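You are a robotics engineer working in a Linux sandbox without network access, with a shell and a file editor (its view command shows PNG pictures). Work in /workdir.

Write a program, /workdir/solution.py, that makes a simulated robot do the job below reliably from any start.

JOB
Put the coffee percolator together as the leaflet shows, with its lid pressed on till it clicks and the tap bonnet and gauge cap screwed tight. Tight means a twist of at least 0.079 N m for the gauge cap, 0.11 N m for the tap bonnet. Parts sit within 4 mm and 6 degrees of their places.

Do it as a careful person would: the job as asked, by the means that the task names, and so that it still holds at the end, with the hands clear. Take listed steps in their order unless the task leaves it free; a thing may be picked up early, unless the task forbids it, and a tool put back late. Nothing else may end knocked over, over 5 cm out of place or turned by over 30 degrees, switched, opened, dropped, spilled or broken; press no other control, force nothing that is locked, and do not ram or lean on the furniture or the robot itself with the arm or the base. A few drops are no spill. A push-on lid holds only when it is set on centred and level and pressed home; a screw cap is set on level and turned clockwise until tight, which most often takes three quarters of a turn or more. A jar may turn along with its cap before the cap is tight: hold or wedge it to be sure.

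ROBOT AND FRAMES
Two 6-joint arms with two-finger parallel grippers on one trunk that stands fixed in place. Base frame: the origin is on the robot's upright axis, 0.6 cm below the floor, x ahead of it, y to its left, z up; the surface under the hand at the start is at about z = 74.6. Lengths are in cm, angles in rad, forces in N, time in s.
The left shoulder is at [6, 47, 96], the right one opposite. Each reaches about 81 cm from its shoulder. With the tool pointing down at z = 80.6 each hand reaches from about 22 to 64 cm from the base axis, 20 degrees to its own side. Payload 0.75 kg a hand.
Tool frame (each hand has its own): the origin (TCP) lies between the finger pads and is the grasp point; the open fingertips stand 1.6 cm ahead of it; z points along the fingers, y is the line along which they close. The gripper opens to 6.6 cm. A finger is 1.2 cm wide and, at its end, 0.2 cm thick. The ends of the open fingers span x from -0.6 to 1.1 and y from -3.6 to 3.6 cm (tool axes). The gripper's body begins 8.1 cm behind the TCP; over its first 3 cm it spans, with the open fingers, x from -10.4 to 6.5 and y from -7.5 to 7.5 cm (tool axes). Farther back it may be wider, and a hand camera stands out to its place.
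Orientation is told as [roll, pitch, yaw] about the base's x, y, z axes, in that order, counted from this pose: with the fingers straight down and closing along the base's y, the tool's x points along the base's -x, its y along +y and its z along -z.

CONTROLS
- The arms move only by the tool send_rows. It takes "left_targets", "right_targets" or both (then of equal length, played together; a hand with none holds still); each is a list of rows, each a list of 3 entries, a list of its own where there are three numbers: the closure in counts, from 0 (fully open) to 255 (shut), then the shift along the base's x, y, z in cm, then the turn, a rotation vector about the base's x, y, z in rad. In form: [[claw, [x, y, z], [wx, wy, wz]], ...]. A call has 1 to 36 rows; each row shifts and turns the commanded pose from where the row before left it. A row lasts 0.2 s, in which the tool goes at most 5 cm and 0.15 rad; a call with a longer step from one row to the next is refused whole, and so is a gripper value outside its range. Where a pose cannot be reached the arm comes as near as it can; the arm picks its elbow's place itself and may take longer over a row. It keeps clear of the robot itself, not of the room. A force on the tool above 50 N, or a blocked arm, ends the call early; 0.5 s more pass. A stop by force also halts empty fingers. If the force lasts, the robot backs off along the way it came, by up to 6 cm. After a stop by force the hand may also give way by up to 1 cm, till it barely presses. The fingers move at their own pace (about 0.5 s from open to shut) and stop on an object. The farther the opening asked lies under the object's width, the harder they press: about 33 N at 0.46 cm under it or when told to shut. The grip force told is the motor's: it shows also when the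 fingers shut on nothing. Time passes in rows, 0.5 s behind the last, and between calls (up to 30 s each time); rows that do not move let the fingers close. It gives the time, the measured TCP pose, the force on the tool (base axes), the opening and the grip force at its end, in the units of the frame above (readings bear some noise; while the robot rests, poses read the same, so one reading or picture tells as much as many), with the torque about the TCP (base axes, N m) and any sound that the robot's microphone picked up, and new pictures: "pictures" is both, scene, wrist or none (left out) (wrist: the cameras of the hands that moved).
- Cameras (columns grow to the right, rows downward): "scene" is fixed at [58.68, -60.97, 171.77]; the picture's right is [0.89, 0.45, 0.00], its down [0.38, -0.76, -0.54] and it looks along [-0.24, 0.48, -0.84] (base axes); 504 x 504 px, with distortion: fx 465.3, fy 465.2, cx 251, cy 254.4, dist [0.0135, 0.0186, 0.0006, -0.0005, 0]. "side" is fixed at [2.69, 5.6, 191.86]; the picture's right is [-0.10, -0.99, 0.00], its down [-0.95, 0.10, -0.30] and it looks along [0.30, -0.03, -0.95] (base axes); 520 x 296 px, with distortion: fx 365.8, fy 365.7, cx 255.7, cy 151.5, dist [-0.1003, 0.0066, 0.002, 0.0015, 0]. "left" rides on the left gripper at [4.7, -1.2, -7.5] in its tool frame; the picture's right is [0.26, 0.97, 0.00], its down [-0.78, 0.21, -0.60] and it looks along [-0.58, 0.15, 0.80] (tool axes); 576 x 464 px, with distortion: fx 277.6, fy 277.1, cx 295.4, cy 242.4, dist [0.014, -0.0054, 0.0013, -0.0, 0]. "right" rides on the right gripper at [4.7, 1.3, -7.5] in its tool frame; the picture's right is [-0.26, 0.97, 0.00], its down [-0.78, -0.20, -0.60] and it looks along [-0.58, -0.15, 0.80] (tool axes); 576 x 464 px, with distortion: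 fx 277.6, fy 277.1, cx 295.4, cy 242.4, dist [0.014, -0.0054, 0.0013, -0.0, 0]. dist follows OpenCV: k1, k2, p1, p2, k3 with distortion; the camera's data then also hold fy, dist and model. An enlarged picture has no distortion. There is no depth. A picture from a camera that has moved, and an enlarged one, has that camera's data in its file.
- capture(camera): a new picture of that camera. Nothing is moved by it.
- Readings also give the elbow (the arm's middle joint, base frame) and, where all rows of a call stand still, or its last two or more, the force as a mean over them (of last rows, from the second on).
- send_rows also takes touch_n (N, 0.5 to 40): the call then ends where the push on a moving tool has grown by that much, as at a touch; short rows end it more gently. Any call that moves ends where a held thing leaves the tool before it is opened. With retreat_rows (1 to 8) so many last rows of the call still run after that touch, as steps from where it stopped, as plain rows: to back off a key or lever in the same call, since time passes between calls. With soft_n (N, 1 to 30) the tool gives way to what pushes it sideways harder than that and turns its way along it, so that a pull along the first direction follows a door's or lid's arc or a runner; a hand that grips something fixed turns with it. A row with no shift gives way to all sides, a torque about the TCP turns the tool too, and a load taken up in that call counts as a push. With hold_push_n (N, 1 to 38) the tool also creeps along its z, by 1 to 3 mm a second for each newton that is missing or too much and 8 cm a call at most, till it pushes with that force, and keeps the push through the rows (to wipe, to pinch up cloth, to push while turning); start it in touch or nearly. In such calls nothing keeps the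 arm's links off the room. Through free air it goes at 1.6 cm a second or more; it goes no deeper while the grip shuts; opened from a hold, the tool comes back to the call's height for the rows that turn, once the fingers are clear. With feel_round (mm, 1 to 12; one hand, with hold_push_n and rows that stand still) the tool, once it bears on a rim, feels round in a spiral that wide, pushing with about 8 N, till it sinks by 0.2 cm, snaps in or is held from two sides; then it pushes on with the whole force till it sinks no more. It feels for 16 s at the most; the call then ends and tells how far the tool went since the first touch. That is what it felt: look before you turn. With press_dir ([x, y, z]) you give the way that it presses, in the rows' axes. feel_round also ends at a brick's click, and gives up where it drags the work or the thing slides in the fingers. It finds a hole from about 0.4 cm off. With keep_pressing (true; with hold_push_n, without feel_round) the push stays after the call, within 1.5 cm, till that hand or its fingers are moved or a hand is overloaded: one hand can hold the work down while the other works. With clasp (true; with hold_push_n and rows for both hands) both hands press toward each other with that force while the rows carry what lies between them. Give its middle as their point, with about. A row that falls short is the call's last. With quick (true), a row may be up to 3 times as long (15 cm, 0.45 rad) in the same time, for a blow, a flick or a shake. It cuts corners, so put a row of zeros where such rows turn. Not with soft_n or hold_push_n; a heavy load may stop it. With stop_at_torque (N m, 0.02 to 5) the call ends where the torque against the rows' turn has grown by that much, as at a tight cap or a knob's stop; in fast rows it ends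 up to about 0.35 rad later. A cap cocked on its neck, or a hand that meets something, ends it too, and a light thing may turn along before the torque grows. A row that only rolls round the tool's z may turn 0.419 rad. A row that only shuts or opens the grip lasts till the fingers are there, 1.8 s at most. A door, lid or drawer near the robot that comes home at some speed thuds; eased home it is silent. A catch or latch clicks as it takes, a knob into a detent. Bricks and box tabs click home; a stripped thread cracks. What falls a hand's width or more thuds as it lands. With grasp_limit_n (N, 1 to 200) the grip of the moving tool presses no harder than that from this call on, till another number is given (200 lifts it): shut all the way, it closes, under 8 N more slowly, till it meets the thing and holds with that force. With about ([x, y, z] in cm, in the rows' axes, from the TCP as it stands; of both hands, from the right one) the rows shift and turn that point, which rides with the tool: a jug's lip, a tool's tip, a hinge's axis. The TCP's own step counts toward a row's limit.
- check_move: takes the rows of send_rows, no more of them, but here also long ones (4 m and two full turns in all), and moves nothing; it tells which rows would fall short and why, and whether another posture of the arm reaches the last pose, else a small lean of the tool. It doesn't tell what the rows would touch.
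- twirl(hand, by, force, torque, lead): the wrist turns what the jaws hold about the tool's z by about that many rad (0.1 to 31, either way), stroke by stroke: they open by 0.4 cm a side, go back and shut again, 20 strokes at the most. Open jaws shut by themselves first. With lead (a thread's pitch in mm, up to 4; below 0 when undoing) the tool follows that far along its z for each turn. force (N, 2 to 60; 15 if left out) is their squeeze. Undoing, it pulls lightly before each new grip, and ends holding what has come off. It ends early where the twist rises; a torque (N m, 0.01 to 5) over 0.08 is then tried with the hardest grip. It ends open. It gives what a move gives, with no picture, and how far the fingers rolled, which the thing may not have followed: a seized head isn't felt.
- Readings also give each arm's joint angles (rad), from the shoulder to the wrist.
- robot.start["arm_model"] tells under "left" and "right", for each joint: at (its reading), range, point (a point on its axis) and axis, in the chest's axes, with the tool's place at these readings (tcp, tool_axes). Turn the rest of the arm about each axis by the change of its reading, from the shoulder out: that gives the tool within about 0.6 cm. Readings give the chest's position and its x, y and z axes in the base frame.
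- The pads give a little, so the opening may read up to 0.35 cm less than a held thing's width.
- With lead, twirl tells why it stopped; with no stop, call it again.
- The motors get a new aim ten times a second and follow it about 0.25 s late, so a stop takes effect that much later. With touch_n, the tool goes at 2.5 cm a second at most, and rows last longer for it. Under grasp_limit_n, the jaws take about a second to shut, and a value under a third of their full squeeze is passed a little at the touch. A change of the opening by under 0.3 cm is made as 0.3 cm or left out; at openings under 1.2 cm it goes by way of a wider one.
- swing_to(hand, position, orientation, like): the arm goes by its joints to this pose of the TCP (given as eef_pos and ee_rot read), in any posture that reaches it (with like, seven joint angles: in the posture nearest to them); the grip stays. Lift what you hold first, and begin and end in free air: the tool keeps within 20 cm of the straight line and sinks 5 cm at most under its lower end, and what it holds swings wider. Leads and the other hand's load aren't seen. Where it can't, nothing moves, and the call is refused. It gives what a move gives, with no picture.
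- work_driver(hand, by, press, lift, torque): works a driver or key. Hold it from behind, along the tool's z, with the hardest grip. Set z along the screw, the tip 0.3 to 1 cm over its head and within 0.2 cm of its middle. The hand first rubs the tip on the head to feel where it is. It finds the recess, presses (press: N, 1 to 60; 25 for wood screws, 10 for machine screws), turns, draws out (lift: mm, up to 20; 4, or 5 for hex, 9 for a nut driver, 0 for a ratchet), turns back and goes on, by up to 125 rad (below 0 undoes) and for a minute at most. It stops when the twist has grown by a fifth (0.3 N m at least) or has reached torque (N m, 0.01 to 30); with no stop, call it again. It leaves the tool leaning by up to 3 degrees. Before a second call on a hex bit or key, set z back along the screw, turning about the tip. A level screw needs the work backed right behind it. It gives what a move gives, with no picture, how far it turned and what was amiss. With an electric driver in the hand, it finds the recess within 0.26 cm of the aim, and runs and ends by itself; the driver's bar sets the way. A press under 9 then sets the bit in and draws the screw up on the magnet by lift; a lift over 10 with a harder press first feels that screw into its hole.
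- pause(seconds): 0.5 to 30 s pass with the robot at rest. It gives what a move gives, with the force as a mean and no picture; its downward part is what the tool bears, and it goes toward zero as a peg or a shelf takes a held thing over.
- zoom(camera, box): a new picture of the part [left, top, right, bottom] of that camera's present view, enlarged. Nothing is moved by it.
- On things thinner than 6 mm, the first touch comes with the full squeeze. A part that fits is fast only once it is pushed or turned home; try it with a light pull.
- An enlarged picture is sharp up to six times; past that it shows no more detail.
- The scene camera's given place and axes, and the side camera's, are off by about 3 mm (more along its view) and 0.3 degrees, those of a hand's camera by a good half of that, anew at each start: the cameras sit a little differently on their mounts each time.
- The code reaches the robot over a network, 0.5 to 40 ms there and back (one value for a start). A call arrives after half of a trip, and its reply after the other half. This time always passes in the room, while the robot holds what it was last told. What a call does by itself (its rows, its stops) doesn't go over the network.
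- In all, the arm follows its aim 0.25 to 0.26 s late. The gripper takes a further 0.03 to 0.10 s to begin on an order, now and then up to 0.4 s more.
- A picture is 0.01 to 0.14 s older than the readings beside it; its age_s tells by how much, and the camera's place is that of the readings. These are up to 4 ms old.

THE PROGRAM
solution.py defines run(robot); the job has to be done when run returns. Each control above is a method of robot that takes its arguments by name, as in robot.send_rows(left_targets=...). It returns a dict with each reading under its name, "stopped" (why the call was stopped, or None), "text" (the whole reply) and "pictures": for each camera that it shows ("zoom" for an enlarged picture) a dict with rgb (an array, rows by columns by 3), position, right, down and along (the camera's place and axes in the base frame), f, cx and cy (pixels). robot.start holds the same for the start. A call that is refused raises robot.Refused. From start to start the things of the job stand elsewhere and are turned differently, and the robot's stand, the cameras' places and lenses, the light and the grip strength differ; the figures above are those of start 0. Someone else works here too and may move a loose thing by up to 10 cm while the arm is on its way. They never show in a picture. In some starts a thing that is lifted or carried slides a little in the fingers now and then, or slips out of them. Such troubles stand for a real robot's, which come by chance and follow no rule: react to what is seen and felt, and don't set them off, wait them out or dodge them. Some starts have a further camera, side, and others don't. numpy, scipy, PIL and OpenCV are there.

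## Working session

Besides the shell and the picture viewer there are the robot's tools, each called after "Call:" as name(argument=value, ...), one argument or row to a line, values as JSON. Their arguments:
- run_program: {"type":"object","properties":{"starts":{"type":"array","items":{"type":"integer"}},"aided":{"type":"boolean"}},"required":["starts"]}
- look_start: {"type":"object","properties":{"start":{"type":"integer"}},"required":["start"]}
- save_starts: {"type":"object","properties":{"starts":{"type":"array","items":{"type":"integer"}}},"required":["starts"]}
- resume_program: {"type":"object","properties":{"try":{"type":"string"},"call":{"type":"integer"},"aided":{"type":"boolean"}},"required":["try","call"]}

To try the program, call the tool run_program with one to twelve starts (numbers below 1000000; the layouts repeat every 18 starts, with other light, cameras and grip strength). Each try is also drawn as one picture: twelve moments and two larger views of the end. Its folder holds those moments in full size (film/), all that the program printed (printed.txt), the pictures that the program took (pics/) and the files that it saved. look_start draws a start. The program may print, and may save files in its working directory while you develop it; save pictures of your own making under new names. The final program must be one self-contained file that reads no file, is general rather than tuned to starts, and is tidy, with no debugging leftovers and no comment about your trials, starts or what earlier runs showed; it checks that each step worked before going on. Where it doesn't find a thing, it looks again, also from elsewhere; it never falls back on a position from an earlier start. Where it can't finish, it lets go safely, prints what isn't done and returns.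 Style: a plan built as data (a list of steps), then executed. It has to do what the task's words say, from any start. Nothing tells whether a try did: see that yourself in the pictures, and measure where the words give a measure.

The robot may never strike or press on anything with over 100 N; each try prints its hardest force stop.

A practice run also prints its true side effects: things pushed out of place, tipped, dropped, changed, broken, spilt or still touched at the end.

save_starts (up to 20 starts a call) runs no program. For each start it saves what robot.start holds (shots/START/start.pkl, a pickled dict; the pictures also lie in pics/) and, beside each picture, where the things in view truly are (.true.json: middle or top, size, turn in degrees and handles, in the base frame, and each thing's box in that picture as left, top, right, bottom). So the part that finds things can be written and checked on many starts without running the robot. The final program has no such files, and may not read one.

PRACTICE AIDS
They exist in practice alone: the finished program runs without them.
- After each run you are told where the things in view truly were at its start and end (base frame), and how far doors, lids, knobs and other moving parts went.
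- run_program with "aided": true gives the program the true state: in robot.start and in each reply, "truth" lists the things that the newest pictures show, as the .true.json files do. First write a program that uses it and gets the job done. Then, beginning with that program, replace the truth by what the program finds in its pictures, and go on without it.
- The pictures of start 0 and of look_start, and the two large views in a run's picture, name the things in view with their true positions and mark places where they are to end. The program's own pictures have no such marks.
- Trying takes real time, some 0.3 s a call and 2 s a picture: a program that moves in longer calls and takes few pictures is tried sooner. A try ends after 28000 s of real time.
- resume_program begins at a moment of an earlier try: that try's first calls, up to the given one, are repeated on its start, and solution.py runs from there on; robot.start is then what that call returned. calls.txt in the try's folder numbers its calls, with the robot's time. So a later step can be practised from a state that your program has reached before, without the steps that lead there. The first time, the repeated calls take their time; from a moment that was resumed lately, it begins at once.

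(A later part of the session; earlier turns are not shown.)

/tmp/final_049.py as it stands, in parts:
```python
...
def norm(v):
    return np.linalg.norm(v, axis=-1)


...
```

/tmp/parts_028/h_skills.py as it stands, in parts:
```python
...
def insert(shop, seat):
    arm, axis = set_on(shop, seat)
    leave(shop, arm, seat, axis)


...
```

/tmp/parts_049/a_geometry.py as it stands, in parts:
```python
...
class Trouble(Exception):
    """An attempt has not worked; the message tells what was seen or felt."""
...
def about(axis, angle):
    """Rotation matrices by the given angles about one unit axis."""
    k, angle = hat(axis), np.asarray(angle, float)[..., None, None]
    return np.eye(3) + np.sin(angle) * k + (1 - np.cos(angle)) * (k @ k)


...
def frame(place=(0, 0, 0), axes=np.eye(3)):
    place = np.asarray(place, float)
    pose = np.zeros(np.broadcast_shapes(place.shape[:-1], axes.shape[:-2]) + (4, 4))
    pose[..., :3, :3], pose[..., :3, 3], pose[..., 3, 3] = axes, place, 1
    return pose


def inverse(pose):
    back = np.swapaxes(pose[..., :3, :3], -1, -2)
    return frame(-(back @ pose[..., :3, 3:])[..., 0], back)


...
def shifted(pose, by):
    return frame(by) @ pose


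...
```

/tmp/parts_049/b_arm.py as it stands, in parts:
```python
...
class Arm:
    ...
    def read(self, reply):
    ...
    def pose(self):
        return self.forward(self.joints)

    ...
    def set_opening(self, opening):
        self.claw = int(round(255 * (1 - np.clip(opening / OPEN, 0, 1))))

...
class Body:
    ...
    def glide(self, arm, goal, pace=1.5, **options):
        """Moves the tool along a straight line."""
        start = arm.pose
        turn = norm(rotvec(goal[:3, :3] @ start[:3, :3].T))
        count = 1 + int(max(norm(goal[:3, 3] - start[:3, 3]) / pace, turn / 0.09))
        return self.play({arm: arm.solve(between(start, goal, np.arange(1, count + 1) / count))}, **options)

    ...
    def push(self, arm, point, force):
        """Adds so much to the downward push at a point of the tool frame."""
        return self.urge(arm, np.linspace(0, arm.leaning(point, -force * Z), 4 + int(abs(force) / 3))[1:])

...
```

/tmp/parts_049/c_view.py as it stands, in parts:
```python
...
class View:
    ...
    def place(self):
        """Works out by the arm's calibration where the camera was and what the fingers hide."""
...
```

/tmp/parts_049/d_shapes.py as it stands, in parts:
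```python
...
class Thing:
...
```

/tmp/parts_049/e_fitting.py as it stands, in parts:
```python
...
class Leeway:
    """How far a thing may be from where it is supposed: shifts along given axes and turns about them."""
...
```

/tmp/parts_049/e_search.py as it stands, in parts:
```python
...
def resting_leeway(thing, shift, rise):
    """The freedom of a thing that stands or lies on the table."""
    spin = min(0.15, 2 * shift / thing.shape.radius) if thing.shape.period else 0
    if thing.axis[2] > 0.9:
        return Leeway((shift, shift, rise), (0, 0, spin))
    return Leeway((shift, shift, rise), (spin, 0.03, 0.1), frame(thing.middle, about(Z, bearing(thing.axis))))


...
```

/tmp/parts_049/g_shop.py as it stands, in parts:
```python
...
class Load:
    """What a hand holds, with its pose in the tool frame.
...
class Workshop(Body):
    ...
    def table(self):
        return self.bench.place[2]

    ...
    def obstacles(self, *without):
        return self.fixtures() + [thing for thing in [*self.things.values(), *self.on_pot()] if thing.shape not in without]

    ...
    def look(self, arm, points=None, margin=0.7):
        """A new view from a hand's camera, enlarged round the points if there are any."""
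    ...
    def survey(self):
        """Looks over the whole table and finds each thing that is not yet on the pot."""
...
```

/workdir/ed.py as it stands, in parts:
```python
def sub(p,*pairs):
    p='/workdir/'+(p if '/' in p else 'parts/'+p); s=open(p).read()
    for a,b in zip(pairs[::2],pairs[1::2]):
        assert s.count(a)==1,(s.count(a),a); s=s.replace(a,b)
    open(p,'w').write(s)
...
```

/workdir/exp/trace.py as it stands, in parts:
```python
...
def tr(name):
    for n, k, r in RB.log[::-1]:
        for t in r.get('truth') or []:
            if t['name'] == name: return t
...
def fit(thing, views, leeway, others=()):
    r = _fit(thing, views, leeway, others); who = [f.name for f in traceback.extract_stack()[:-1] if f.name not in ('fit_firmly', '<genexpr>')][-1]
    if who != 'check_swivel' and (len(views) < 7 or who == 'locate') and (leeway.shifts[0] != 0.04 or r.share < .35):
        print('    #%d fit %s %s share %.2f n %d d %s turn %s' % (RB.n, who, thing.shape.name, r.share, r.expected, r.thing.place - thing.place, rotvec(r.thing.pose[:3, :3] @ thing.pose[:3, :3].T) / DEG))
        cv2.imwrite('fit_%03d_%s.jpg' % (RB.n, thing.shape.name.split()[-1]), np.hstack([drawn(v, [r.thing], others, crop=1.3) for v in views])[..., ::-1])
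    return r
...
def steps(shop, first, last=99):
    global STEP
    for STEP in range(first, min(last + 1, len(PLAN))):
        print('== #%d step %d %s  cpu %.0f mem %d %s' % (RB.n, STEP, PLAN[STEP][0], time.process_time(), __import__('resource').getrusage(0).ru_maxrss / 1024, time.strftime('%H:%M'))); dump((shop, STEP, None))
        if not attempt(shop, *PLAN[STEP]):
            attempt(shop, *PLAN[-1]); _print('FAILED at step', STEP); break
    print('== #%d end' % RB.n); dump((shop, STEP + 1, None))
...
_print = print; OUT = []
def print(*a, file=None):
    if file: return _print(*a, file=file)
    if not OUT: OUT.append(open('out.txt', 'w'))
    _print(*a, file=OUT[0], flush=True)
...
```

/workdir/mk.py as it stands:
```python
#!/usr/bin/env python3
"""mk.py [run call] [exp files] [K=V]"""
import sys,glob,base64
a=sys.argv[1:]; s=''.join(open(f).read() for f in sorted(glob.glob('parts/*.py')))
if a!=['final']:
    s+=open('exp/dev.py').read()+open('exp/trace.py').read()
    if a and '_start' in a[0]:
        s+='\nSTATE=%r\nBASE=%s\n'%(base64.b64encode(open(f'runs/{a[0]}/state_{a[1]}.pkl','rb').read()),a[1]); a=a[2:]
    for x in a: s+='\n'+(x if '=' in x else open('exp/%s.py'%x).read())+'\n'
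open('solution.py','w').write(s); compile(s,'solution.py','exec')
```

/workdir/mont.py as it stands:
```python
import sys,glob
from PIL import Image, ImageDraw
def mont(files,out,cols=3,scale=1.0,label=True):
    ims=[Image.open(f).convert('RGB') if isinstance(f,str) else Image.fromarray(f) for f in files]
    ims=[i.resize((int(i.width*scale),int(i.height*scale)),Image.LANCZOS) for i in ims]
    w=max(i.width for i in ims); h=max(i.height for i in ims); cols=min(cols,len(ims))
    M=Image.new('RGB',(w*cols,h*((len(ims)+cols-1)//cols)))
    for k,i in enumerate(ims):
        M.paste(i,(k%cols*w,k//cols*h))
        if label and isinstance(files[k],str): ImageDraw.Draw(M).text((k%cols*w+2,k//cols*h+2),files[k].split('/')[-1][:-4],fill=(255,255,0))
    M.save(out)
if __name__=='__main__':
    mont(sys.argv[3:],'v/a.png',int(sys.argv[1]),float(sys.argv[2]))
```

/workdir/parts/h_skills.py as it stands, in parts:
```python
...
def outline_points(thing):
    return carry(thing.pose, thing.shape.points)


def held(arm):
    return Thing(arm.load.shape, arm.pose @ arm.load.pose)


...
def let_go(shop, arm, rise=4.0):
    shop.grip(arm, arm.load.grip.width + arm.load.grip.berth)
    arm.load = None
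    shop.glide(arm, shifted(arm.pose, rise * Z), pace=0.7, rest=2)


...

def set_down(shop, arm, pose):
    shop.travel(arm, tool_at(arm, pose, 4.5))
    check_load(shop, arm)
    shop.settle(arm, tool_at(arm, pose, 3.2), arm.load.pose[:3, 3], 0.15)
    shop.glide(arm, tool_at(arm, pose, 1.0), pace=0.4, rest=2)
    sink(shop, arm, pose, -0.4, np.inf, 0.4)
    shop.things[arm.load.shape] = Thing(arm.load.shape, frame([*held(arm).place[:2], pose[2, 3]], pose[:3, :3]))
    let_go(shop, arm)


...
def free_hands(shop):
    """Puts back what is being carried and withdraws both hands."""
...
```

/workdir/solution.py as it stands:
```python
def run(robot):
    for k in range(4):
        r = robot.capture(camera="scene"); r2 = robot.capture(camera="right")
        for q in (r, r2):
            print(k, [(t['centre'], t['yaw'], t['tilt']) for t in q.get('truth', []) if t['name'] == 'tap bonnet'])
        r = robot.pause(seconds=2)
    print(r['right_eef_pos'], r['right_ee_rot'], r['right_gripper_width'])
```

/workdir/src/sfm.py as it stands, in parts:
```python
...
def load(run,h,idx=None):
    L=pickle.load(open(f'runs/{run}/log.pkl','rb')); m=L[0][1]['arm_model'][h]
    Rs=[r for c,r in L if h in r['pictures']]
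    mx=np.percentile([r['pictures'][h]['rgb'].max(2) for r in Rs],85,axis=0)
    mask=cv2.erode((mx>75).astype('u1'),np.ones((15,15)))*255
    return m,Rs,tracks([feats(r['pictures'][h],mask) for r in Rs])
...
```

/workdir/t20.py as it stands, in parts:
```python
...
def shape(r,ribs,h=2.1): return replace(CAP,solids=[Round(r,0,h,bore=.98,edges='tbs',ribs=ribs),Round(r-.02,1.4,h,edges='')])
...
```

View /workdir/v/a.png

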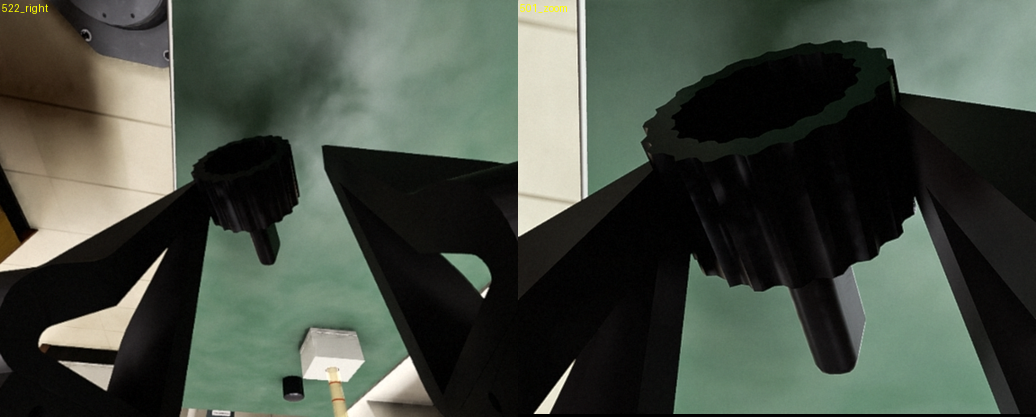

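```bash
cd /workdir; cp /tmp/final_049.py solution.py; cat > cling.py <<'EOF'
import pickle,sys,glob,numpy as np
np.set_printoptions(precision=1,suppress=True,linewidth=200)
for d in sorted(sum((glob.glob(f'runs/{r}_start*') for r in sys.argv[1:]),[])):
    try: f=open(d+'/log.pkl','rb')
    except OSError: continue
    claw={'left':0,'right':0}; pend=None; n=-1; last={}; out=[]
    while True:
        try: name,k,r=pickle.load(f)
        except Exception: break
        n+=1
        T={t['name']:t for t in r.get('truth') or []}
        if pend and n in (pend[0]+1,):
            p=T.get(pend[1])
            if p and pend[2][2]<last['percolator pot']['centre'][2]-2.5 and pend[1]!='percolator pot':
                dd=np.array(p['centre'])-pend[2]
                out.append('#%d %s w%.1f d%s t%d>%d'%(n,pend[1].split()[1],pend[3],dd,pend[4],p['tilt']))
        if name=='send_rows':
            for s in claw:
                if s+'_targets' in k:
                    c=k[s+'_targets'][-1][0]
                    if claw[s]==255 and c<255 and lastT:
                        near=min(lastT.values(),key=lambda t:np.linalg.norm(np.array(t['centre'])-r[s+'_eef_pos']))
                        if np.linalg.norm(np.array(near['centre'])-r[s+'_eef_pos'])<7.5: pend=(n,near['name'],np.array(near['centre']),lastr[s+'_gripper_width'],near.get('tilt',0))
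                    claw[s]=c
        lastT=T; last.update(T)
        if 'left_gripper_width' in r: lastr=r
    print(d[5:],' | '.join(o for o in out if 'bonnet' in o or 'cap' in o).replace('bonnet','b'))
EOF
python3 cling.py 045 048 | cut -c1-260
```

```text
045_start204 
045_start211 #439 b w0.7 d[0. 0. 0.] t1>0
045_start220 #550 b w3.4 d[ 0.   0.1 -0.1] t1>0
045_start223 #414 b w3.4 d[ 0.   0.  -0.1] t0>0
045_start224 #507 b w3.5 d[ 0.  -0.1 -0.2] t114>115
045_start226 #471 b w0.7 d[-0.4 -0.2 -0.1] t88>90 | #493 b w3.5 d[ 0.   0.  -0.1] t1>0
045_start227 #403 b w3.4 d[ 0.   0.1 -0.1] t1>0
045_start228 #427 b w3.4 d[0.1 0.2 0. ] t89>90 | #449 b w3.4 d[ 0.   0.  -0.1] t1>0
045_start230 #407 b w3.4 d[0. 0. 0.] t1>0
045_start231 #445 b w0.7 d[ 0.   0.1 -0.1] t1>0
048_start204 #565 b w3.5 d[0. 0. 0.] t0>0
048_start224 #451 b w0.7 d[0. 0. 0.] t0>0
048_start232 #462 b w3.5 d[ 0.3  0.1 -0.1] t90>90 | #511 b w3.4 d[0. 0. 0.] t0>0
048_start233 #433 b w3.5 d[-0.2  0.3 -0.1] t91>90 | #458 b w3.5 d[ 0.  -0.1  0. ] t1>0
048_start234 #413 b w3.5 d[-0.1 -0.1 -0.1] t1>0
048_start235 #436 b w3.5 d[ 0.4 -0.1  0. ] t90>90 | #486 b w3.4 d[ 0.   0.  -0.1] t1>0
048_start236 #448 b w0.7 d[0.3 0.4 0. ] t95>90 | #472 b w0.7 d[0. 0. 0.] t0>0
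048_start237 #421 b w3.5 d[0.2 0.4 0. ] t90>90 | #447 b w3.5 d[0. 0. 0.] t0>0
048_start238 #473 b w3.5 d[-0.4  0.   0. ] t91>90 | #525 b w3.4 d[0. 0. 0.] t0>0
048_start239 #394 b w3.5 d[0. 0. 0.] t0>0
```

```bash
cd /workdir; cat > solution.py <<'EOF'
def run(robot):
    c = int(255 * (1 - 4.7 / 6.59))
    robot.capture(camera="right")
    def go(dz, n, claw=c):
        r = robot.send_rows(right_targets=[[claw, [0, 0, dz / n], [0, 0, 0]]] * n + [[claw, [0, 0, 0], [0, 0, 0]]] * 2)
        print(dz, r['right_eef_pos'], r['right_wrist_force'], r['right_gripper_width'], [(t['centre'], t['yaw'], t['tilt']) for t in r.get('truth', []) if t['name'] == 'tap bonnet'], r.get('heard'))
    go(-4, 7)
    for _ in range(6): go(-0.3, 1)
    go(5.5, 8)
    go(0, 10)
EOF
```

```text
(no output)
```

Call:
resume_program(
  try="050_start1012",
  call=463,
  aided=true,
)

```text
start 1012: the program ran to its end; ended at 947 s after 10 calls; force stops 0; side effects: perc bonnet is still touched; picture: runs/052_start1012/film.png
truly, at the start (base frame, cm): percolator pot middle [58.2, 6.0, 84.2], turned 92.0 degrees; pump stem middle [34.4, 24.1, 81.0], turned 119.0 degrees; stem spring middle [40.3, 16.1, 75.3], turned 173.0 degrees; coffee basket middle [47.0, 27.5, 76.5], turned 178.0 degrees; water spreader middle [41.3, 47.8, 74.9], turned 99.0 degrees; gauge tube middle [51.0, -30.4, 79.9], turned -83.0 degrees; tap seal middle [39.6, 3.8, 75.3], turned -34.0 degrees; percolator lid middle [43.1, -17.4, 76.5], turned 98.0 degrees; gauge cap middle [50.7, -41.3, 75.3], turned 14.0 degrees; tap bonnet middle [39.8, -3.9, 76.0], turned 171.0 degrees; tube holder middle [51.0, -30.4, 75.7], turned -83.0 degrees; leaflet middle [66.1, 42.5, 87.5], turned -85.0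 degrees
truly, at the end (base frame, cm): percolator pot middle [38.3, 7.4, 84.2], turned -33.0 degrees; gauge tube middle [51.0, -30.4, 79.9], turned -83.0 degrees; tap seal middle [31.5, -2.9, 83.2], turned -103.0 degrees; percolator lid middle [41.2, 11.7, 95.7], turned -15.0 degrees; gauge cap middle [50.7, -41.3, 75.3], turned 14.0 degrees; tap bonnet middle [38.3, -11.2, 79.7], turned -153.0 degrees; tube holder middle [51.0, -30.4, 75.7], turned -83.0 degrees; leaflet middle [71.2, -31.3, 87.5], turned 95.0 degrees; brass cross middle [79.8, -4.4, 77.3], turned 95.0 degrees
-4 [39.26, -9.47, 78.73] [0.5, 0.2, 1.1] 4.69 [([38.9, -10.7, 77.8], -150.0, 90)] None
-0.3 [39.25, -9.51, 78.34] [-0.2, -0.1, 0.2] 4.69 [([38.9, -10.7, 77.4], -150.0, 90)] None
-0.3 [39.23, -9.54, 78.11] [0.0, 0.6, 0.3] 4.69 [([38.8, -10.7, 77.1], -151.0, 90)] None
-0.3 [39.27, -9.54, 77.8] [-0.6, 0.2, -0.1] 4.69 [([38.8, -10.7, 76.8], -151.0, 90)] None
-0.3 [39.18, -9.61, 77.38] [0.4, -1.8, 0.6] 4.69 [([38.8, -10.8, 76.4], -151.0, 90)] None
-0.3 [39.19, -9.61, 77.08] [-0.5, -0.9, 0.3] 4.69 [([38.8, -10.8, 76.1], -151.0, 90)] None
-0.3 [39.18, -9.63, 76.95] [-1.5, -1.5, 4.0] 4.71 [([38.8, -10.9, 76.0], -152.0, 90)] None
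5.5 [38.86, -10.06, 80.6] [0.8, -0.5, -2.0] 4.69 [([38.3, -11.3, 79.7], -153.0, 90)] None
0 [38.86, -10.06, 80.6] [-0.1, -0.5, -1.3] 4.69 [([38.3, -11.2, 79.7], -153.0, 90)] None
```

```bash
cd /workdir; cat > solution.py <<'EOF'
def run(robot):
    c = int(255 * (1 - 4.7 / 6.59))
    robot.capture(camera="right")
    def go(dz, n, claw=c, say=True):
        r = robot.send_rows(right_targets=[[claw, [0, 0, dz / n], [0, 0, 0]]] * n + [[claw, [0, 0, 0], [0, 0, 0]]] * 2)
        if say: print(dz, r['right_eef_pos'], r['right_wrist_force'], r['right_gripper_width'], [(t['centre'], t['yaw'], t['tilt']) for t in r.get('truth', []) if t['name'] == 'tap bonnet'], r.get('heard'))
    go(-5.8, 10)
    for k in range(3):
        go(-0.3, 1); go(-0.3, 1)
        go(5.5, 8)
        go(-5.5, 10, say=False)
EOF
```

```text
(no output)
```

Call:
resume_program(
  try="050_start1012",
  call=463,
  aided=true,
)

```text
start 1012: the program ran to its end; ended at 958 s after 14 calls; force stops 0; side effects: none; picture: runs/053_start1012/film.png
truly, at the start (base frame, cm): percolator pot middle [58.2, 6.0, 84.2], turned 92.0 degrees; pump stem middle [34.4, 24.1, 81.0], turned 119.0 degrees; stem spring middle [40.3, 16.1, 75.3], turned 173.0 degrees; coffee basket middle [47.0, 27.5, 76.5], turned 178.0 degrees; water spreader middle [41.3, 47.8, 74.9], turned 99.0 degrees; gauge tube middle [51.0, -30.4, 79.9], turned -83.0 degrees; tap seal middle [39.6, 3.8, 75.3], turned -34.0 degrees; percolator lid middle [43.1, -17.4, 76.5], turned 98.0 degrees; gauge cap middle [50.7, -41.3, 75.3], turned 14.0 degrees; tap bonnet middle [39.8, -3.9, 76.0], turned 171.0 degrees; tube holder middle [51.0, -30.4, 75.7], turned -83.0 degrees; leaflet middle [66.1, 42.5,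 87.5], turned -85.0 degrees
truly, at the end (base frame, cm): percolator pot middle [38.3, 7.4, 84.2], turned -33.0 degrees; gauge tube middle [51.0, -30.4, 79.9], turned -83.0 degrees; tap seal middle [31.5, -2.9, 83.2], turned -103.0 degrees; percolator lid middle [41.2, 11.7, 95.7], turned -15.0 degrees; gauge cap middle [50.7, -41.3, 75.3], turned 14.0 degrees; tap bonnet middle [38.5, -13.0, 75.7], turned 165.0 degrees; tube holder middle [51.0, -30.4, 75.7], turned -83.0 degrees; leaflet middle [71.2, -31.3, 87.5], turned 95.0 degrees; brass cross middle [79.8, -4.4, 77.3], turned 95.0 degrees
-5.8 [39.22, -9.55, 76.94] [-0.9, -0.7, 3.6] 4.71 [([38.8, -10.8, 76.0], -151.0, 90)] None
-0.3 [39.22, -9.55, 76.92] [-2.3, -3.6, 8.9] 4.75 [([38.8, -10.8, 76.0], -152.0, 90)] None
-0.3 [39.23, -9.54, 76.91] [-4.0, -3.9, 10.0] 4.77 [([38.8, -10.8, 76.0], -152.0, 90)] None
5.5 [38.82, -10.09, 80.17] [-1.0, 0.2, -2.0] 4.69 [([38.4, -12.3, 75.8], -128.0, 106)] None
-0.3 [39.17, -9.4, 76.2] [-3.0, -0.3, 3.8] 4.71 [([38.4, -12.7, 75.7], 173.0, 110)] None
-0.3 [39.06, -9.35, 75.72] [-1.2, -0.5, 3.9] 4.71 [([38.4, -12.9, 75.7], 166.0, 115)] None
5.5 [38.76, -10.06, 79.48] [-0.6, -0.9, -1.3] 4.69 [([38.4, -12.9, 75.7], 166.0, 115)] None
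-0.3 [39.25, -9.44, 75.73] [-2.1, -2.2, 6.8] 4.73 [([38.5, -13.0, 75.7], 165.0, 115)] None
-0.3 [39.26, -9.44, 75.73] [-2.7, -3.5, 12.5] 4.77 [([38.5, -13.0, 75.7], 165.0, 115)] None
5.5 [38.8, -10.02, 78.99] [0.7, 1.2, -1.2] 4.69 [([38.5, -13.0, 75.7], 165.0, 115)] None
```

```bash
cd /workdir; cp /tmp/final_049.py solution.py; for x in "232 460 470" "235 434 444" "237 419 452" "238 471 482"; do set -- $x; echo == $1; ./o 048_start$1 $2 $3 | grep -E "fit|Trouble|FIND tap bonnet|hold" | cut -c1-150 | head -8; grep -A14 -m1 "bonnet is no longer" runs/048_start$1/out.txt | grep "FIND tap bonnet" | cut -c1-150; done; grep -n "take_hold" exp/*.py | head
```

```text
== 232
Trouble while trying to screw the tap bonnet tight: the tap bonnet is no longer where it was seen
 FIND tube holder 0.59 at [49.07 -40.08 74.89] tilt 0 off [0.77 0.12 -0.21] next 0.19
  FIND tap bonnet 0.39 at [31.75 -9.87 74.9 ] tilt 110 off [ 0.55 -0.07 -0.2 ] next 0.14
== 235
Trouble while trying to screw the tap bonnet tight: the tap bonnet is no longer where it was seen
 FIND tube holder 0.49 at [49.6 -40.78 75.25] tilt 0 off [0.3 -0.48 0.25] next 0.22
  FIND tap bonnet 0.53 at [ 39.25 -39.32  75.35] tilt 90 off [ 0.25 -0.32  0.05] next 0.18
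== 237
 #429 hold right tap bonnet pitch 38 opening 3.49 q [0.88 0.63 2.1 -1.32 0.98 2.41]
  FIND tap bonnet 0.43 at [ 34.67 -36.2   76.55] tilt 90 off [ 0.67  0.1  -0.05] next 0.19
== 238
Trouble while trying to screw the tap bonnet tight: the tap bonnet is no longer where it was seen
 FIND tube holder 0.48 at [51.71 -30.11 75.96] tilt 0 off [0.71 0.29 0.26] next 0.00
  FIND tap bonnet 0.38 at [ 39.01 -12.54  76.16] tilt 89 off [0.61 0.36 0.16] next 0.15
exp/e10.py:6:    take_hold(shop, plan); tell()
exp/trace.py:47:wrap_('take_hold', lambda r, shop, plan: print('  #%d hold %s %s pitch %.0f opening %.2f q %s' % (RB.n, plan.arm.side, plan.thing.shape.name, np.arccos(-plan.grasp[2, 2]) / DEG, plan.arm.opening, plan.arm.joints)))
```

```bash
cd /workdir; cat > /tmp/q.py <<'EOF'
import pickle,re,numpy as np,sys
sys.path.insert(0,'/workdir')
from mont import mont
ims=[]
for s in (232,235,237,238):
    L=open(f'runs/048_start{s}/out.txt').read().split('\n')
    ns=[int(re.search(r'#(\d+)',L[i+1])[1]) for i,l in enumerate(L) if 'bonnet is no longer' in l]
    f=open(f'runs/048_start{s}/log.pkl','rb'); prev=None
    for n in range(max(ns)+1):
        name,k,r=pickle.load(f)
        if any(m-8<=n<=m for m in ns):
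            t=[(t['centre'],t['yaw'],t['tilt']) for t in r.get('truth') or [] if t['name']=='tap bonnet']
            if t!=prev or n in ns: print(s,n,name,t)
            prev=t
            if n in ns:
                p=r['pictures']['zoom']['rgb']
                if not isinstance(p,np.ndarray):
                    import cv2; p=cv2.imdecode(np.frombuffer(p,np.uint8),1)
                elif p.ndim<3:
                    import cv2; p=cv2.imdecode(p,1)
                ims.append(p)
mont(ims,'v/a.png',5,0.42)
EOF
python3 /tmp/q.py
```

```text
232 407 send_rows [([27.0, -6.5, 75.4], 78.0, 90)]
232 414 send_rows [([31.3, -9.8, 75.1], -179.0, 111)]
232 415 zoom [([31.3, -9.8, 75.1], -179.0, 111)]
232 460 send_rows [([30.8, -20.2, 75.4], 31.0, 90)]
232 461 send_rows [([31.1, -20.1, 75.3], 31.0, 90)]
232 468 zoom [([31.1, -20.1, 75.3], 31.0, 90)]
235 434 send_rows [([38.6, -38.9, 75.3], 23.0, 90)]
235 435 send_rows [([39.0, -38.9, 75.3], 2.0, 90)]
235 436 send_rows [([39.0, -39.0, 75.3], 2.0, 90)]
235 442 zoom [([39.0, -39.0, 75.3], 2.0, 90)]
237 373 capture [([28.9, -27.6, 76.6], -128.0, 90)]
237 380 send_rows [([34.0, -36.3, 76.6], 46.0, 90)]
237 381 zoom [([34.0, -36.3, 76.6], 46.0, 90)]
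238 474 send_rows [([38.4, -12.9, 76.0], 180.0, 90)]
238 482 zoom [([38.4, -12.9, 76.0], 180.0, 90)]
```

View /workdir/v/a.png

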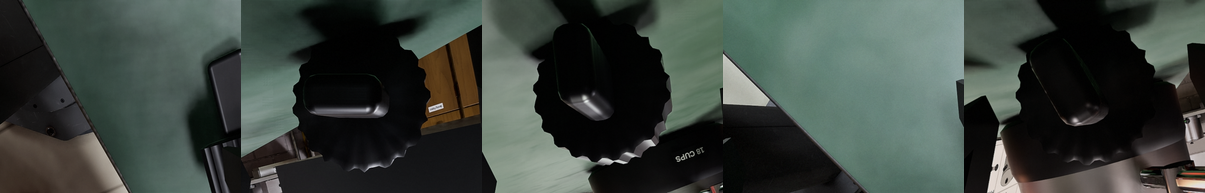

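```bash
cd /workdir; cat > /tmp/e.py <<'EOF'
from ed import *
sub('parts/h_skills.py', '''def set_down(shop, arm, pose):
''', '''def comes_along(shop, arm, part, low):
    """Whether a part that the hand let go of in the low pose has risen with it; notes how it has come to rest otherwise."""
    raised = Thing(part.shape, arm.pose @ inverse(low) @ part.pose)
    views = [shop.look(arm, np.r_[outline_points(part), outline_points(raised)])]
    at_rest = fit(part, views, resting_leeway(part, 0.3, 0.03), shop.obstacles(part.shape))
    on_finger = fit(raised, views, Leeway((0.15, 0.35, 0.15), (0.03, 0.03, 0.03), arm.pose))
    if at_rest.share > part.shape.sure:
        shop.things[part.shape] = at_rest.thing
    return on_finger.share > max(at_rest.share, 0.75 * part.shape.sure)


def leave_behind(shop, arm, part):
    """Lets go of a part on the table; if it clings to a finger, it is pressed off against the table."""
    shop.things[part.shape], low, presses = part, arm.pose, 0
    let_go(shop, arm)
    while presses < 3 and comes_along(shop, arm, part, low):
        presses += 1
        shop.glide(arm, low, pace=0.5, rest=2, touching=True)
        shop.push(arm, PAD, 7 + 5 * presses)
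        shop.glide(arm, shifted(low, 4 * Z), pace=0.3, rest=2)
    if presses:
        raise Trouble(f"the {part.shape.name} has clung to a finger")


def set_down(shop, arm, pose):
''')
sub('parts/h_skills.py', '''    shop.things[arm.load.shape] = Thing(arm.load.shape, frame([*held(arm).place[:2], pose[2, 3]], pose[:3, :3]))
    let_go(shop, arm)
''', '''    leave_behind(shop, arm, Thing(arm.load.shape, frame([*held(arm).place[:2], pose[2, 3]], pose[:3, :3])))
''')
EOF
PYTHONPATH=. python3 /tmp/e.py; cat exp/dev.py | cut -c1-200; sed -n 1,30p exp/trace.py | cut -c1-220; cat exp/neg.py | cut -c1-200
```

```text
import pickle, time, os
np.set_printoptions(linewidth=200, suppress=True, precision=2)
class Logged:
    def __init__(s, robot):
        s._r = robot; s.start = robot.start; s.Refused = robot.Refused; s.log = []; s.base = 0; s.f = open('log.pkl', 'wb'); s.note('start', {}, robot.start)
    def note(s, name, k, r):
        pickle.dump((name, k, r), s.f); s.f.flush(); s.log.append((name, None, {'truth': r.get('truth')}))
    def __getattr__(s, name):
        def f(**k):
            r = getattr(s._r, name)(**k); s.note(name, k, r)
            t = [l for l in r['text'].split('\n') if not l.startswith(('left_', 'right_', 'chest', 'time', 'stops so')) and 'allow a turn' not in l and 'of its own' not in l and l.strip()]
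            if t and name not in ('capture', 'zoom'): print('   #%d' % s.n, name, ' / '.join(t)[:260])
            return r
        return f
    @property
    def n(s): return s.base + len(s.log) - 1
    def save(s): s.f.close()
def zoom_on(robot, cam, p, half):
    C = robot.start['pictures'][cam]; H, W = C['rgb'].shape[:2]
    d = carry(inverse(camera_pose(C)), np.array([p]))[0]; q = d[:2] / d[2] * C['f'] + [C['cx'], C['cy']]
    k = max(W / 12, half * C['f'] / d[2] * W / H)
    return robot.zoom(camera=cam, box=[int(q[0] - k), int(q[1] - k * H / W), int(q[0] + k), int(q[1] + k * H / W)])
def true_things(T):
    out = {}
    for sh in (POT, STEM, SPRING, BASKET, SPREADER, LID, SEAL, BONNET, TUBE, CAP, HOLDER):
        t = T.get(sh.name)
        if not t: continue
        c = np.array(t['centre']); R = about(Z, (t['yaw'] - 90) * DEG)
        if t['tilt'] > 45: R = about(Z, t['yaw'] * DEG) @ about(Y, t['tilt'] * DEG)
        p = c - R[:, 2] * sh.height / 2
        if sh is POT: p = p - R[:, 0] * 5.13
        out[sh] = Thing(sh, frame(p, R))
    return out
TOUR0=[(26,56,104,-50,20),(36,52,106,-10,0),(40,50,108,-90,0),(30,46,116,-40,25),(22,40,98,10,15),(34,38,106,0,-15),(42,34,108,-80,10),(38,30,106,85,-10),(36,26,106,40,0),(22,24,104,0,0),(36,14,100,-5
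def tour_pose0(arm,v):
    s=1 if arm.side=='left' else -1
    return frame([v[0],s*v[1],v[2]],about(Z,s*v[3]*DEG)@about(Y,-v[4]*DEG)@FINGERS_DOWN)
def drawn(v, things, others=(), crop=None, size=400):
    im = v.rgb.copy(); S = [Sighting(t, v, [o for o in list(others) + list(things) if o is not t], t.place, np.eye(6)) for t in things]
    P = np.concatenate([s.pixels for s in S]) if S else np.zeros((0, 2))
    if crop and len(P): c = (P.max(0) + P.min(0)) / 2; h = max((P.max(0) - P.min(0)).max() / 2 * crop, 25)
    else: c = v.size / 2; h = v.size.max() / 2
    k = size / (2 * h); A = np.array([[k, 0, size / 2 - k * c[0]], [0, k, size / 2 - k * c[1]]])
    im[(cv2.morphologyEx(v.free, cv2.MORPH_GRADIENT, np.ones((2, 2))) > 0)] = (0, 120, 255)
    im = cv2.warpAffine(im, A, (size, size), flags=cv2.INTER_CUBIC)
    for s, col in zip(S, [(255, 0, 0), (255, 255, 0), (255, 0, 255)] * 9):
        for p in s.pixels @ A[:, :2].T + A[:, 2]: cv2.circle(im, tuple((p * 16).round().astype(int)), 17, col, -1, cv2.LINE_AA, 4)
    return im

import io, base64, traceback, sys
G = globals()
class P_(pickle.Pickler):
    def persistent_id(s, o):
        if isinstance(o, Logged): return '@robot'
        if isinstance(o, (type, Shape)):
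            for k, v in list(G.items()):
                if v is o and (isinstance(o, Shape) or o.__module__ == Shape.__module__): return k
class U_(pickle.Unpickler):
    def persistent_load(s, k): return s.robot if k == '@robot' else G[k]
def dump(x):
    with open('state_%d.pkl' % RB.n, 'wb') as f: P_(f).dump(x)
FITS = []; SHOP = None
def tr(name):
    for n, k, r in RB.log[::-1]:
        for t in r.get('truth') or []:
            if t['name'] == name: return t
def relt(shape):
    T = {n: tr(n) for n in (POT.name, shape.name)}
    if not all(T.values()): return None
    W = true_things(T); return (inverse(W[POT].pose) @ W[shape].pose)[:3, 3], T[shape.name]['tilt']
_fit = fit
def fit(thing, views, leeway, others=()):
    r = _fit(thing, views, leeway, others); who = [f.name for f in traceback.extract_stack()[:-1] if f.name not in ('fit_firmly', '<genexpr>')][-1]
    if who != 'check_swivel' and (len(views) < 7 or who == 'locate') and (leeway.shifts[0] != 0.04 or r.share < .35):
        print('    #%d fit %s %s share %.2f n %d d %s turn %s' % (RB.n, who, thing.shape.name, r.share, r.expected, r.thing.place - thing.place, rotvec(r.thing.pose[:3, :3] @ thing.pose[:3, :3].T) / DEG))
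        cv2.imwrite('fit_%03d_%s.jpg' % (RB.n, thing.shape.name.split()[-1]), np.hstack([drawn(v, [r.thing], others, crop=1.3) for v in views])[..., ::-1])
    return r
_settle = Body.settle
import inspect
_tt = takes_thread; NEG = set()
def takes_thread(shop, arm, seat, axis):
    angle, h0 = arm.motors[5], height_over(arm, axis)
    r = _tt(shop, arm, seat, axis)
    print('  #%d THREAD %s %s %.2f -> %.2f turned %.2f' % (RB.n, seat.part.name, r, h0, height_over(arm, axis), arm.motors[5] - angle))
    if r and G.get('FORCE') and int(abs(RB.start['left_wrist_force'][0]) * 10 + .5) % 3 == 0 and seat.part not in NEG:
        NEG.add(seat.part); print('  FORCED NEG'); shop.roll(arm, angle - 0.1 - arm.motors[5]); return False
    return r
```

```bash
cd /workdir; sed -n '/^def run/,$p' exp/trace.py | cut -c1-200; ./mk.py LAST=0
```

```text
def run(robot):
    try: main(*begin(robot))
    except Exception: print(traceback.format_exc()[-500:]); _print('#%d' % RB.n, traceback.format_exc().split('\n')[-2])
    finally: RB.save()
def main(shop, step, extra):
    if extra == 'trouble': free_hands(shop); shop.survey()
    steps(shop, step, G.get('LAST', 99))
```

Call:
run_program(
  starts=[1012],
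  aided=true,
)

```text
start 1012: the program ran to its end; ended at 62 s after 16 calls; force stops 0; side effects: none; picture: runs/054_start1012/film.png
truly, at the start (base frame, cm): percolator pot middle [58.2, 6.0, 84.2], turned 92.0 degrees; pump stem middle [34.4, 24.1, 81.0], turned 119.0 degrees; stem spring middle [40.3, 16.1, 75.3], turned 173.0 degrees; coffee basket middle [47.0, 27.5, 76.5], turned 178.0 degrees; water spreader middle [41.3, 47.8, 74.9], turned 99.0 degrees; gauge tube middle [51.0, -30.4, 79.9], turned -83.0 degrees; tap seal middle [39.6, 3.8, 75.3], turned -34.0 degrees; percolator lid middle [43.1, -17.4, 76.5], turned 98.0 degrees; gauge cap middle [50.7, -41.3, 75.3], turned 14.0 degrees; tap bonnet middle [39.8, -3.9, 76.0], turned 171.0 degrees; tube holder middle [51.0, -30.4, 75.7], turned -83.0 degrees; leaflet middle [66.1, 42.5, 87.5], turned -85.0 degrees
truly, at the end (base frame, cm): percolator pot middle [58.2, 6.0, 84.2], turned 92.0 degrees; pump stem middle [34.4, 24.1, 81.0], turned 119.0 degrees; stem spring middle [40.3, 16.1, 75.3], turned 173.0 degrees; coffee basket middle [47.0, 27.5, 76.5], turned 178.0 degrees; water spreader middle [41.3, 47.8, 74.9], turned 99.0 degrees; gauge tube middle [51.0, -30.4, 79.9], turned -83.0 degrees; tap seal middle [39.6, 3.8, 75.3], turned -34.0 degrees; percolator lid middle [43.1, -17.4, 76.5], turned 98.0 degrees; gauge cap middle [50.7, -41.3, 75.3], turned 14.0 degrees; tap bonnet middle [39.8, -3.9, 76.0], turned 171.0 degrees
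```

```bash
cd /workdir; ls runs/054_start1012 | grep state; sed -n '/^def begin/,/^def run/p' exp/trace.py | cut -c1-200; grep -n "def leave_behind" parts/h_skills.py
```

```text
state_0.pkl
state_16.pkl
def begin(robot):
    global RB, SHOP, STEP
    RB = Logged(robot); extra = None
    if G.get('STATE'):
        u = U_(io.BytesIO(base64.b64decode(STATE))); u.robot = RB; SHOP, STEP, extra = u.load(); RB.base = BASE
        SHOP.__dict__.setdefault('doubted', []); SHOP.pot_slips = G.get('SLIPS', SHOP.__dict__.get('pot_slips', False)); [a.__dict__.setdefault('tried', []) for a in SHOP.arms]
    else: SHOP, STEP = Workshop(RB), 0
    return SHOP, STEP, extra
_survey = Workshop.survey
def survey_(s):
    _survey(s); dump((s, STEP, None)); print('  #%d state surveyed' % RB.n)
Workshop.survey = survey_
_free = free_hands
def free_hands(shop):
    dump((shop, STEP, 'trouble')); print('  #%d state trouble' % RB.n); _free(shop)
def steps(shop, first, last=99):
    global STEP
    for STEP in range(first, min(last + 1, len(PLAN))):
        print('== #%d step %d %s  cpu %.0f mem %d %s' % (RB.n, STEP, PLAN[STEP][0], time.process_time(), __import__('resource').getrusage(0).ru_maxrss / 1024, time.strftime('%H:%M'))); dump((shop, STE
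        if not attempt(shop, *PLAN[STEP]):
            attempt(shop, *PLAN[-1]); _print('FAILED at step', STEP); break
    print('== #%d end' % RB.n); dump((shop, STEP + 1, None))
def show_arms(shop):
    for a in shop.arms: print(a.side, a.offsets / DEG)
_print = print; OUT = []
def print(*a, file=None):
    if file: return _print(*a, file=file)
    if not OUT: OUT.append(open('out.txt', 'w'))
    _print(*a, file=OUT[0], flush=True)
def run(robot):
145:def leave_behind(shop, arm, part):
```

```bash
cd /workdir; cp runs/054_start1012/state_16.pkl runs/050_start1012/state_461.pkl; cat > exp/cling.py <<'EOF'
def main(shop, step, extra):
    for a in shop.arms: a.read(RB.start); a.command = a.motors; a.slack = np.zeros(6); a.set_opening(a.opening)
    arm = shop.arms[1]; arm.claw = 255
    arm.load = Load(BONNET, BONNET.spare_grips[0], frame(PAD, np.array([Z, Y, -X]).T) @ frame((0, 0, -1.2)))
    off = shop.things[CAP].place - [50.7, -41.3, 0]
    shop.things[POT] = Thing(POT, frame([41.1 + off[0], 11.7 + off[1], shop.pot.place[2]], about(Z, -123 * DEG)))
    for seat in SEATS[:6]:
        shop.fitted[seat.part] = frame((seat.x, 0, seat.home)); shop.brought[seat.part] = None; shop.things.pop(seat.part)
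    try: leave_behind(shop, arm, held(arm))
    except Trouble as t: print('T', t)
    _print(tr('tap bonnet')['centre'], tr('tap bonnet')['tilt'])
    free_hands(shop); shop.survey(); steps(shop, 7, 7)
EOF
./mk.py 050_start1012 461 cling
```

```text
(no output)
```

Call:
resume_program(
  try="050_start1012",
  call=461,
  aided=true,
)

```text
start 1012: the program ran to its end; ended at 1351 s after 184 calls; force stops 0; side effects: none; picture: runs/055_start1012/film.png
truly, at the start (base frame, cm): percolator pot middle [58.2, 6.0, 84.2], turned 92.0 degrees; pump stem middle [34.4, 24.1, 81.0], turned 119.0 degrees; stem spring middle [40.3, 16.1, 75.3], turned 173.0 degrees; coffee basket middle [47.0, 27.5, 76.5], turned 178.0 degrees; water spreader middle [41.3, 47.8, 74.9], turned 99.0 degrees; gauge tube middle [51.0, -30.4, 79.9], turned -83.0 degrees; tap seal middle [39.6, 3.8, 75.3], turned -34.0 degrees; percolator lid middle [43.1, -17.4, 76.5], turned 98.0 degrees; gauge cap middle [50.7, -41.3, 75.3], turned 14.0 degrees; tap bonnet middle [39.8, -3.9, 76.0], turned 171.0 degrees; tube holder middle [51.0, -30.4, 75.7], turned -83.0 degrees; leaflet middle [66.1, 42.5, 87.5], turned -85.0 degrees
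truly, at the end (base frame, cm): percolator pot middle [38.1, 7.4, 84.2], turned -36.0 degrees; pump stem middle [41.1, 11.5, 87.0], turned -50.0 degrees; coffee basket middle [41.1, 11.5, 89.1], turned 152.0 degrees; water spreader middle [41.1, 11.5, 92.1], turned -137.0 degrees; gauge tube middle [51.0, -30.4, 79.9], turned -83.0 degrees; tap seal middle [30.8, -2.5, 83.0], turned -113.0 degrees; percolator lid middle [41.2, 11.5, 95.7], turned -17.0 degrees; gauge cap middle [50.7, -41.3, 75.3], turned 14.0 degrees; tap bonnet middle [30.8, -2.6, 84.9], turned 24.0 degrees
[37.9, -12.1, 78.8] 89
```

```bash
cd /workdir; f=$(ls -d runs/*_start1012 | tail -1)/out.txt; head -22 $f | cut -c1-160; grep -E "comes_along|Trouble|Done|thud" $f | cut -c1-160 | tail -12
```

```text
    #463 glide let_go miss [-0.25 -0.23 -1.3 ] turn [-1.15  0.84  0.24] F [ 0.17 -0.09 -1.18] 
    #464 fit comes_along tap bonnet share 0.11 n 190 d [ 0.59 -0.23  0.07] turn [ 2.92 -2.33 -5.34]
    #464 fit comes_along tap bonnet share 0.11 n 173 d [-0.44 -0.65  0.09] turn [-2.29 -1.14 -0.95]
  #464 state trouble
  FIND percolator pot 0.26 at [41.71 11.84 84.42] tilt 0 off [0.61 0.14 0.22] next 0.00
  FIND percolator pot 0.33 at [41.69 11.83 86.33] tilt 0 off [0.59 0.12 2.13] next 0.07
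  FIND tube holder 0.60 at [ 51.61 -30.23  76.11] tilt 0 off [0.61 0.17 0.41] next 0.00
    #485 fit locate gauge tube share 0.32 n 724 d [-0.01  0.05  0.12] turn [0. 0. 0.]
  FIND tap bonnet 0.38 at [ 38.56 -12.62  76.  ] tilt 107 off [0.56 0.28 0.2 ] next 0.12
  FIND gauge cap 0.53 at [ 51.35 -41.09  75.66] tilt 0 off [0.65 0.21 0.36] next 0.04
  #485 state surveyed
== #485 step 7 screw the tap bonnet tight  cpu 75 mem 289 10:50
    #488 fit take_hold tap bonnet share 0.37 n 249 d [ 0.26  0.1  -0.05] turn [ 0.87 -3.93 -1.11]
    #489 settle tol 0.350 in 1: [-0.1  -0.23 -0.06]
    #490 fit take_hold tap bonnet share 0.31 n 470 d [ 0.25  0.15 -0.05] turn [ 0.63 -3.57 -1.21]
    #490 fit take_hold tap bonnet share 0.33 n 220 d [-0.01 -0.01  0.  ] turn [0. 0. 0.]
    #491 settle tol 0.100 in 1: [ 0.09 -0.   -0.08]
    #492 fit take_hold tap bonnet share 0.30 n 679 d [ 0.25  0.15 -0.04] turn [ 0.95 -3.91 -1.41]
    #492 fit take_hold tap bonnet share 0.30 n 206 d [ 0.   -0.03 -0.01] turn [0. 0. 0.]
  #493 hold right tap bonnet pitch 45 opening 3.40 q [ 0.46  0.81  1.75  1.41  1.06 -2.5 ]
    #494 glide pick_up miss [-0.11  0.   -0.02] turn [0.07 0.17 0.13] F [ 1.75  1.1  -2.37] in pot [20.26  9.05  6.25]
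    #495 fit check_load tap bonnet share 0.31 n 185 d [ 0.02  0.   -0.01] turn [-0.29 -0.19 -0.18]
    #464 fit comes_along tap bonnet share 0.11 n 190 d [ 0.59 -0.23  0.07] turn [ 2.92 -2.33 -5.34]
    #464 fit comes_along tap bonnet share 0.11 n 173 d [-0.44 -0.65  0.09] turn [-2.29 -1.14 -0.95]
    #508 fit comes_along tap bonnet share 0.30 n 213 d [-0.1   0.06 -0.02] turn [0.   0.   1.48]
    #508 fit comes_along tap bonnet share 0.16 n 206 d [-0.06  0.37 -0.07] turn [ 0.44 -0.37  1.03]
Done: screw the tap bonnet tight.
```

```bash
cd /workdir; python3 mont.py 2 1 runs/055_start1012/fit_464_bonnet.jpg runs/055_start1012/fit_508_bonnet.jpg
```

```text
(no output)
```

View /workdir/v/a.png

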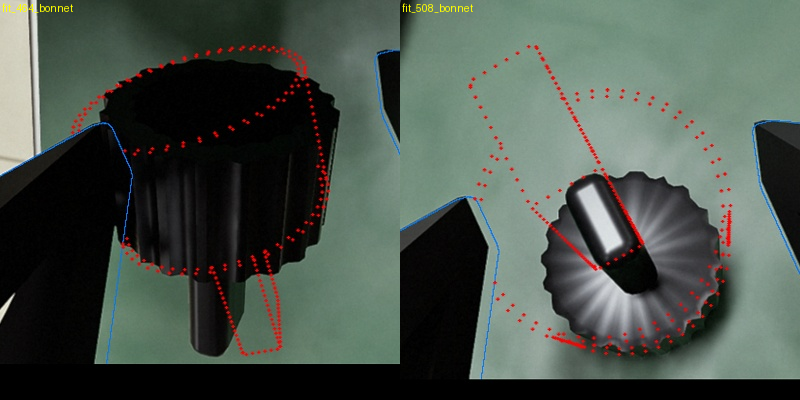

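```bash
cd /workdir; cat > /tmp/e.py <<'EOF'
from ed import *
sub('parts/h_skills.py', '''    on_finger = fit(raised, views, Leeway((0.15, 0.35, 0.15), (0.03, 0.03, 0.03), arm.pose))
    if at_rest.share > part.shape.sure:
        shop.things[part.shape] = at_rest.thing
    return on_finger.share > max(at_rest.share, 0.75 * part.shape.sure)
''', '''    if at_rest.share > part.shape.sure:
        shop.things[part.shape] = at_rest.thing
        return False
    on_finger = fit(raised, views, Leeway((0.25, 0.35, 0.2), (0.15, 0.15, 0.2), arm.pose @ frame(PAD)))
    return on_finger.share > max(at_rest.share, 0.75 * part.shape.sure)
''')
sub('exp/cling.py', "    free_hands(shop); shop.survey(); steps(shop, 7, 7)\n", "")
EOF
PYTHONPATH=. python3 /tmp/e.py; ./mk.py 050_start1012 461 cling
```

```text
(no output)
```

Call:
resume_program(
  try="050_start1012",
  call=461,
  aided=true,
)

```text
start 1012: the program ran to its end; ended at 942 s after 7 calls; force stops 0; side effects: none; picture: runs/056_start1012/film.png
truly, at the start (base frame, cm): percolator pot middle [58.2, 6.0, 84.2], turned 92.0 degrees; pump stem middle [34.4, 24.1, 81.0], turned 119.0 degrees; stem spring middle [40.3, 16.1, 75.3], turned 173.0 degrees; coffee basket middle [47.0, 27.5, 76.5], turned 178.0 degrees; water spreader middle [41.3, 47.8, 74.9], turned 99.0 degrees; gauge tube middle [51.0, -30.4, 79.9], turned -83.0 degrees; tap seal middle [39.6, 3.8, 75.3], turned -34.0 degrees; percolator lid middle [43.1, -17.4, 76.5], turned 98.0 degrees; gauge cap middle [50.7, -41.3, 75.3], turned 14.0 degrees; tap bonnet middle [39.8, -3.9, 76.0], turned 171.0 degrees; tube holder middle [51.0, -30.4, 75.7], turned -83.0 degrees; leaflet middle [66.1, 42.5, 87.5], turned -85.0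 degrees
truly, at the end (base frame, cm): percolator pot middle [38.3, 7.4, 84.2], turned -33.0 degrees; gauge tube middle [51.0, -30.4, 79.9], turned -83.0 degrees; tap seal middle [31.5, -2.9, 83.2], turned -103.0 degrees; percolator lid middle [41.2, 11.7, 95.7], turned -15.0 degrees; gauge cap middle [50.7, -41.3, 75.3], turned 14.0 degrees; tap bonnet middle [39.2, -12.4, 75.8], turned -25.0 degrees; tube holder middle [51.0, -30.4, 75.7], turned -83.0 degrees; leaflet middle [71.2, -31.3, 87.5], turned 95.0 degrees; brass cross middle [79.8, -4.4, 77.3], turned 95.0 degrees
[39.2, -12.4, 75.8] 106
```

```bash
cd /workdir; f=$(ls -d runs/*_start1012 | tail -1)/out.txt; head -22 $f | cut -c1-160
```

```text
    #463 glide let_go miss [-0.25 -0.23 -1.3 ] turn [-1.15  0.84  0.24] F [ 0.17 -0.09 -1.18] 
    #464 fit comes_along tap bonnet share 0.12 n 194 d [ 0.5  -0.21  0.09] turn [ 4.55 -4.6  -4.74]
    #464 fit comes_along tap bonnet share 0.35 n 170 d [ 0.07 -0.71  0.06] turn [ -1.28   3.85 -17.28]
    #465 glide leave_behind miss [-0.08 -0.11  0.28] turn [-0.22  0.17  0.31] F [0.18 0.24 0.93] 
    #466 urge push F [-0.15 -1.04  9.6 ] T [ 0.28 -0.16 -0.04] in pot [20.4   9.31  0.03] lag [-0.61 -0.69 -1.73]
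    #467 glide leave_behind miss [ 0.01 -0.02  0.12] turn [ 0.08 -0.    0.29] F [ 0.21  0.62 -1.41] 
    #468 fit comes_along tap bonnet share 0.16 n 204 d [ 0.24 -0.07  0.02] turn [ 2.67 -4.64 -6.88]
    #468 fit comes_along tap bonnet share 0.12 n 178 d [-0.18 -0.04  0.02] turn [  5.75   6.55 -10.26]
T the tap bonnet has clung to a finger
```

```bash
cd /workdir; ./mk.py final; rm -rf /tmp/parts_057; cp -r parts /tmp/parts_057; cp solution.py /tmp/final_057.py; wc -l solution.py; awk 'length>140' solution.py | wc -l; grep -n -E "pickle|open\(|truth" solution.py
```

```text
2334 solution.py
0
```

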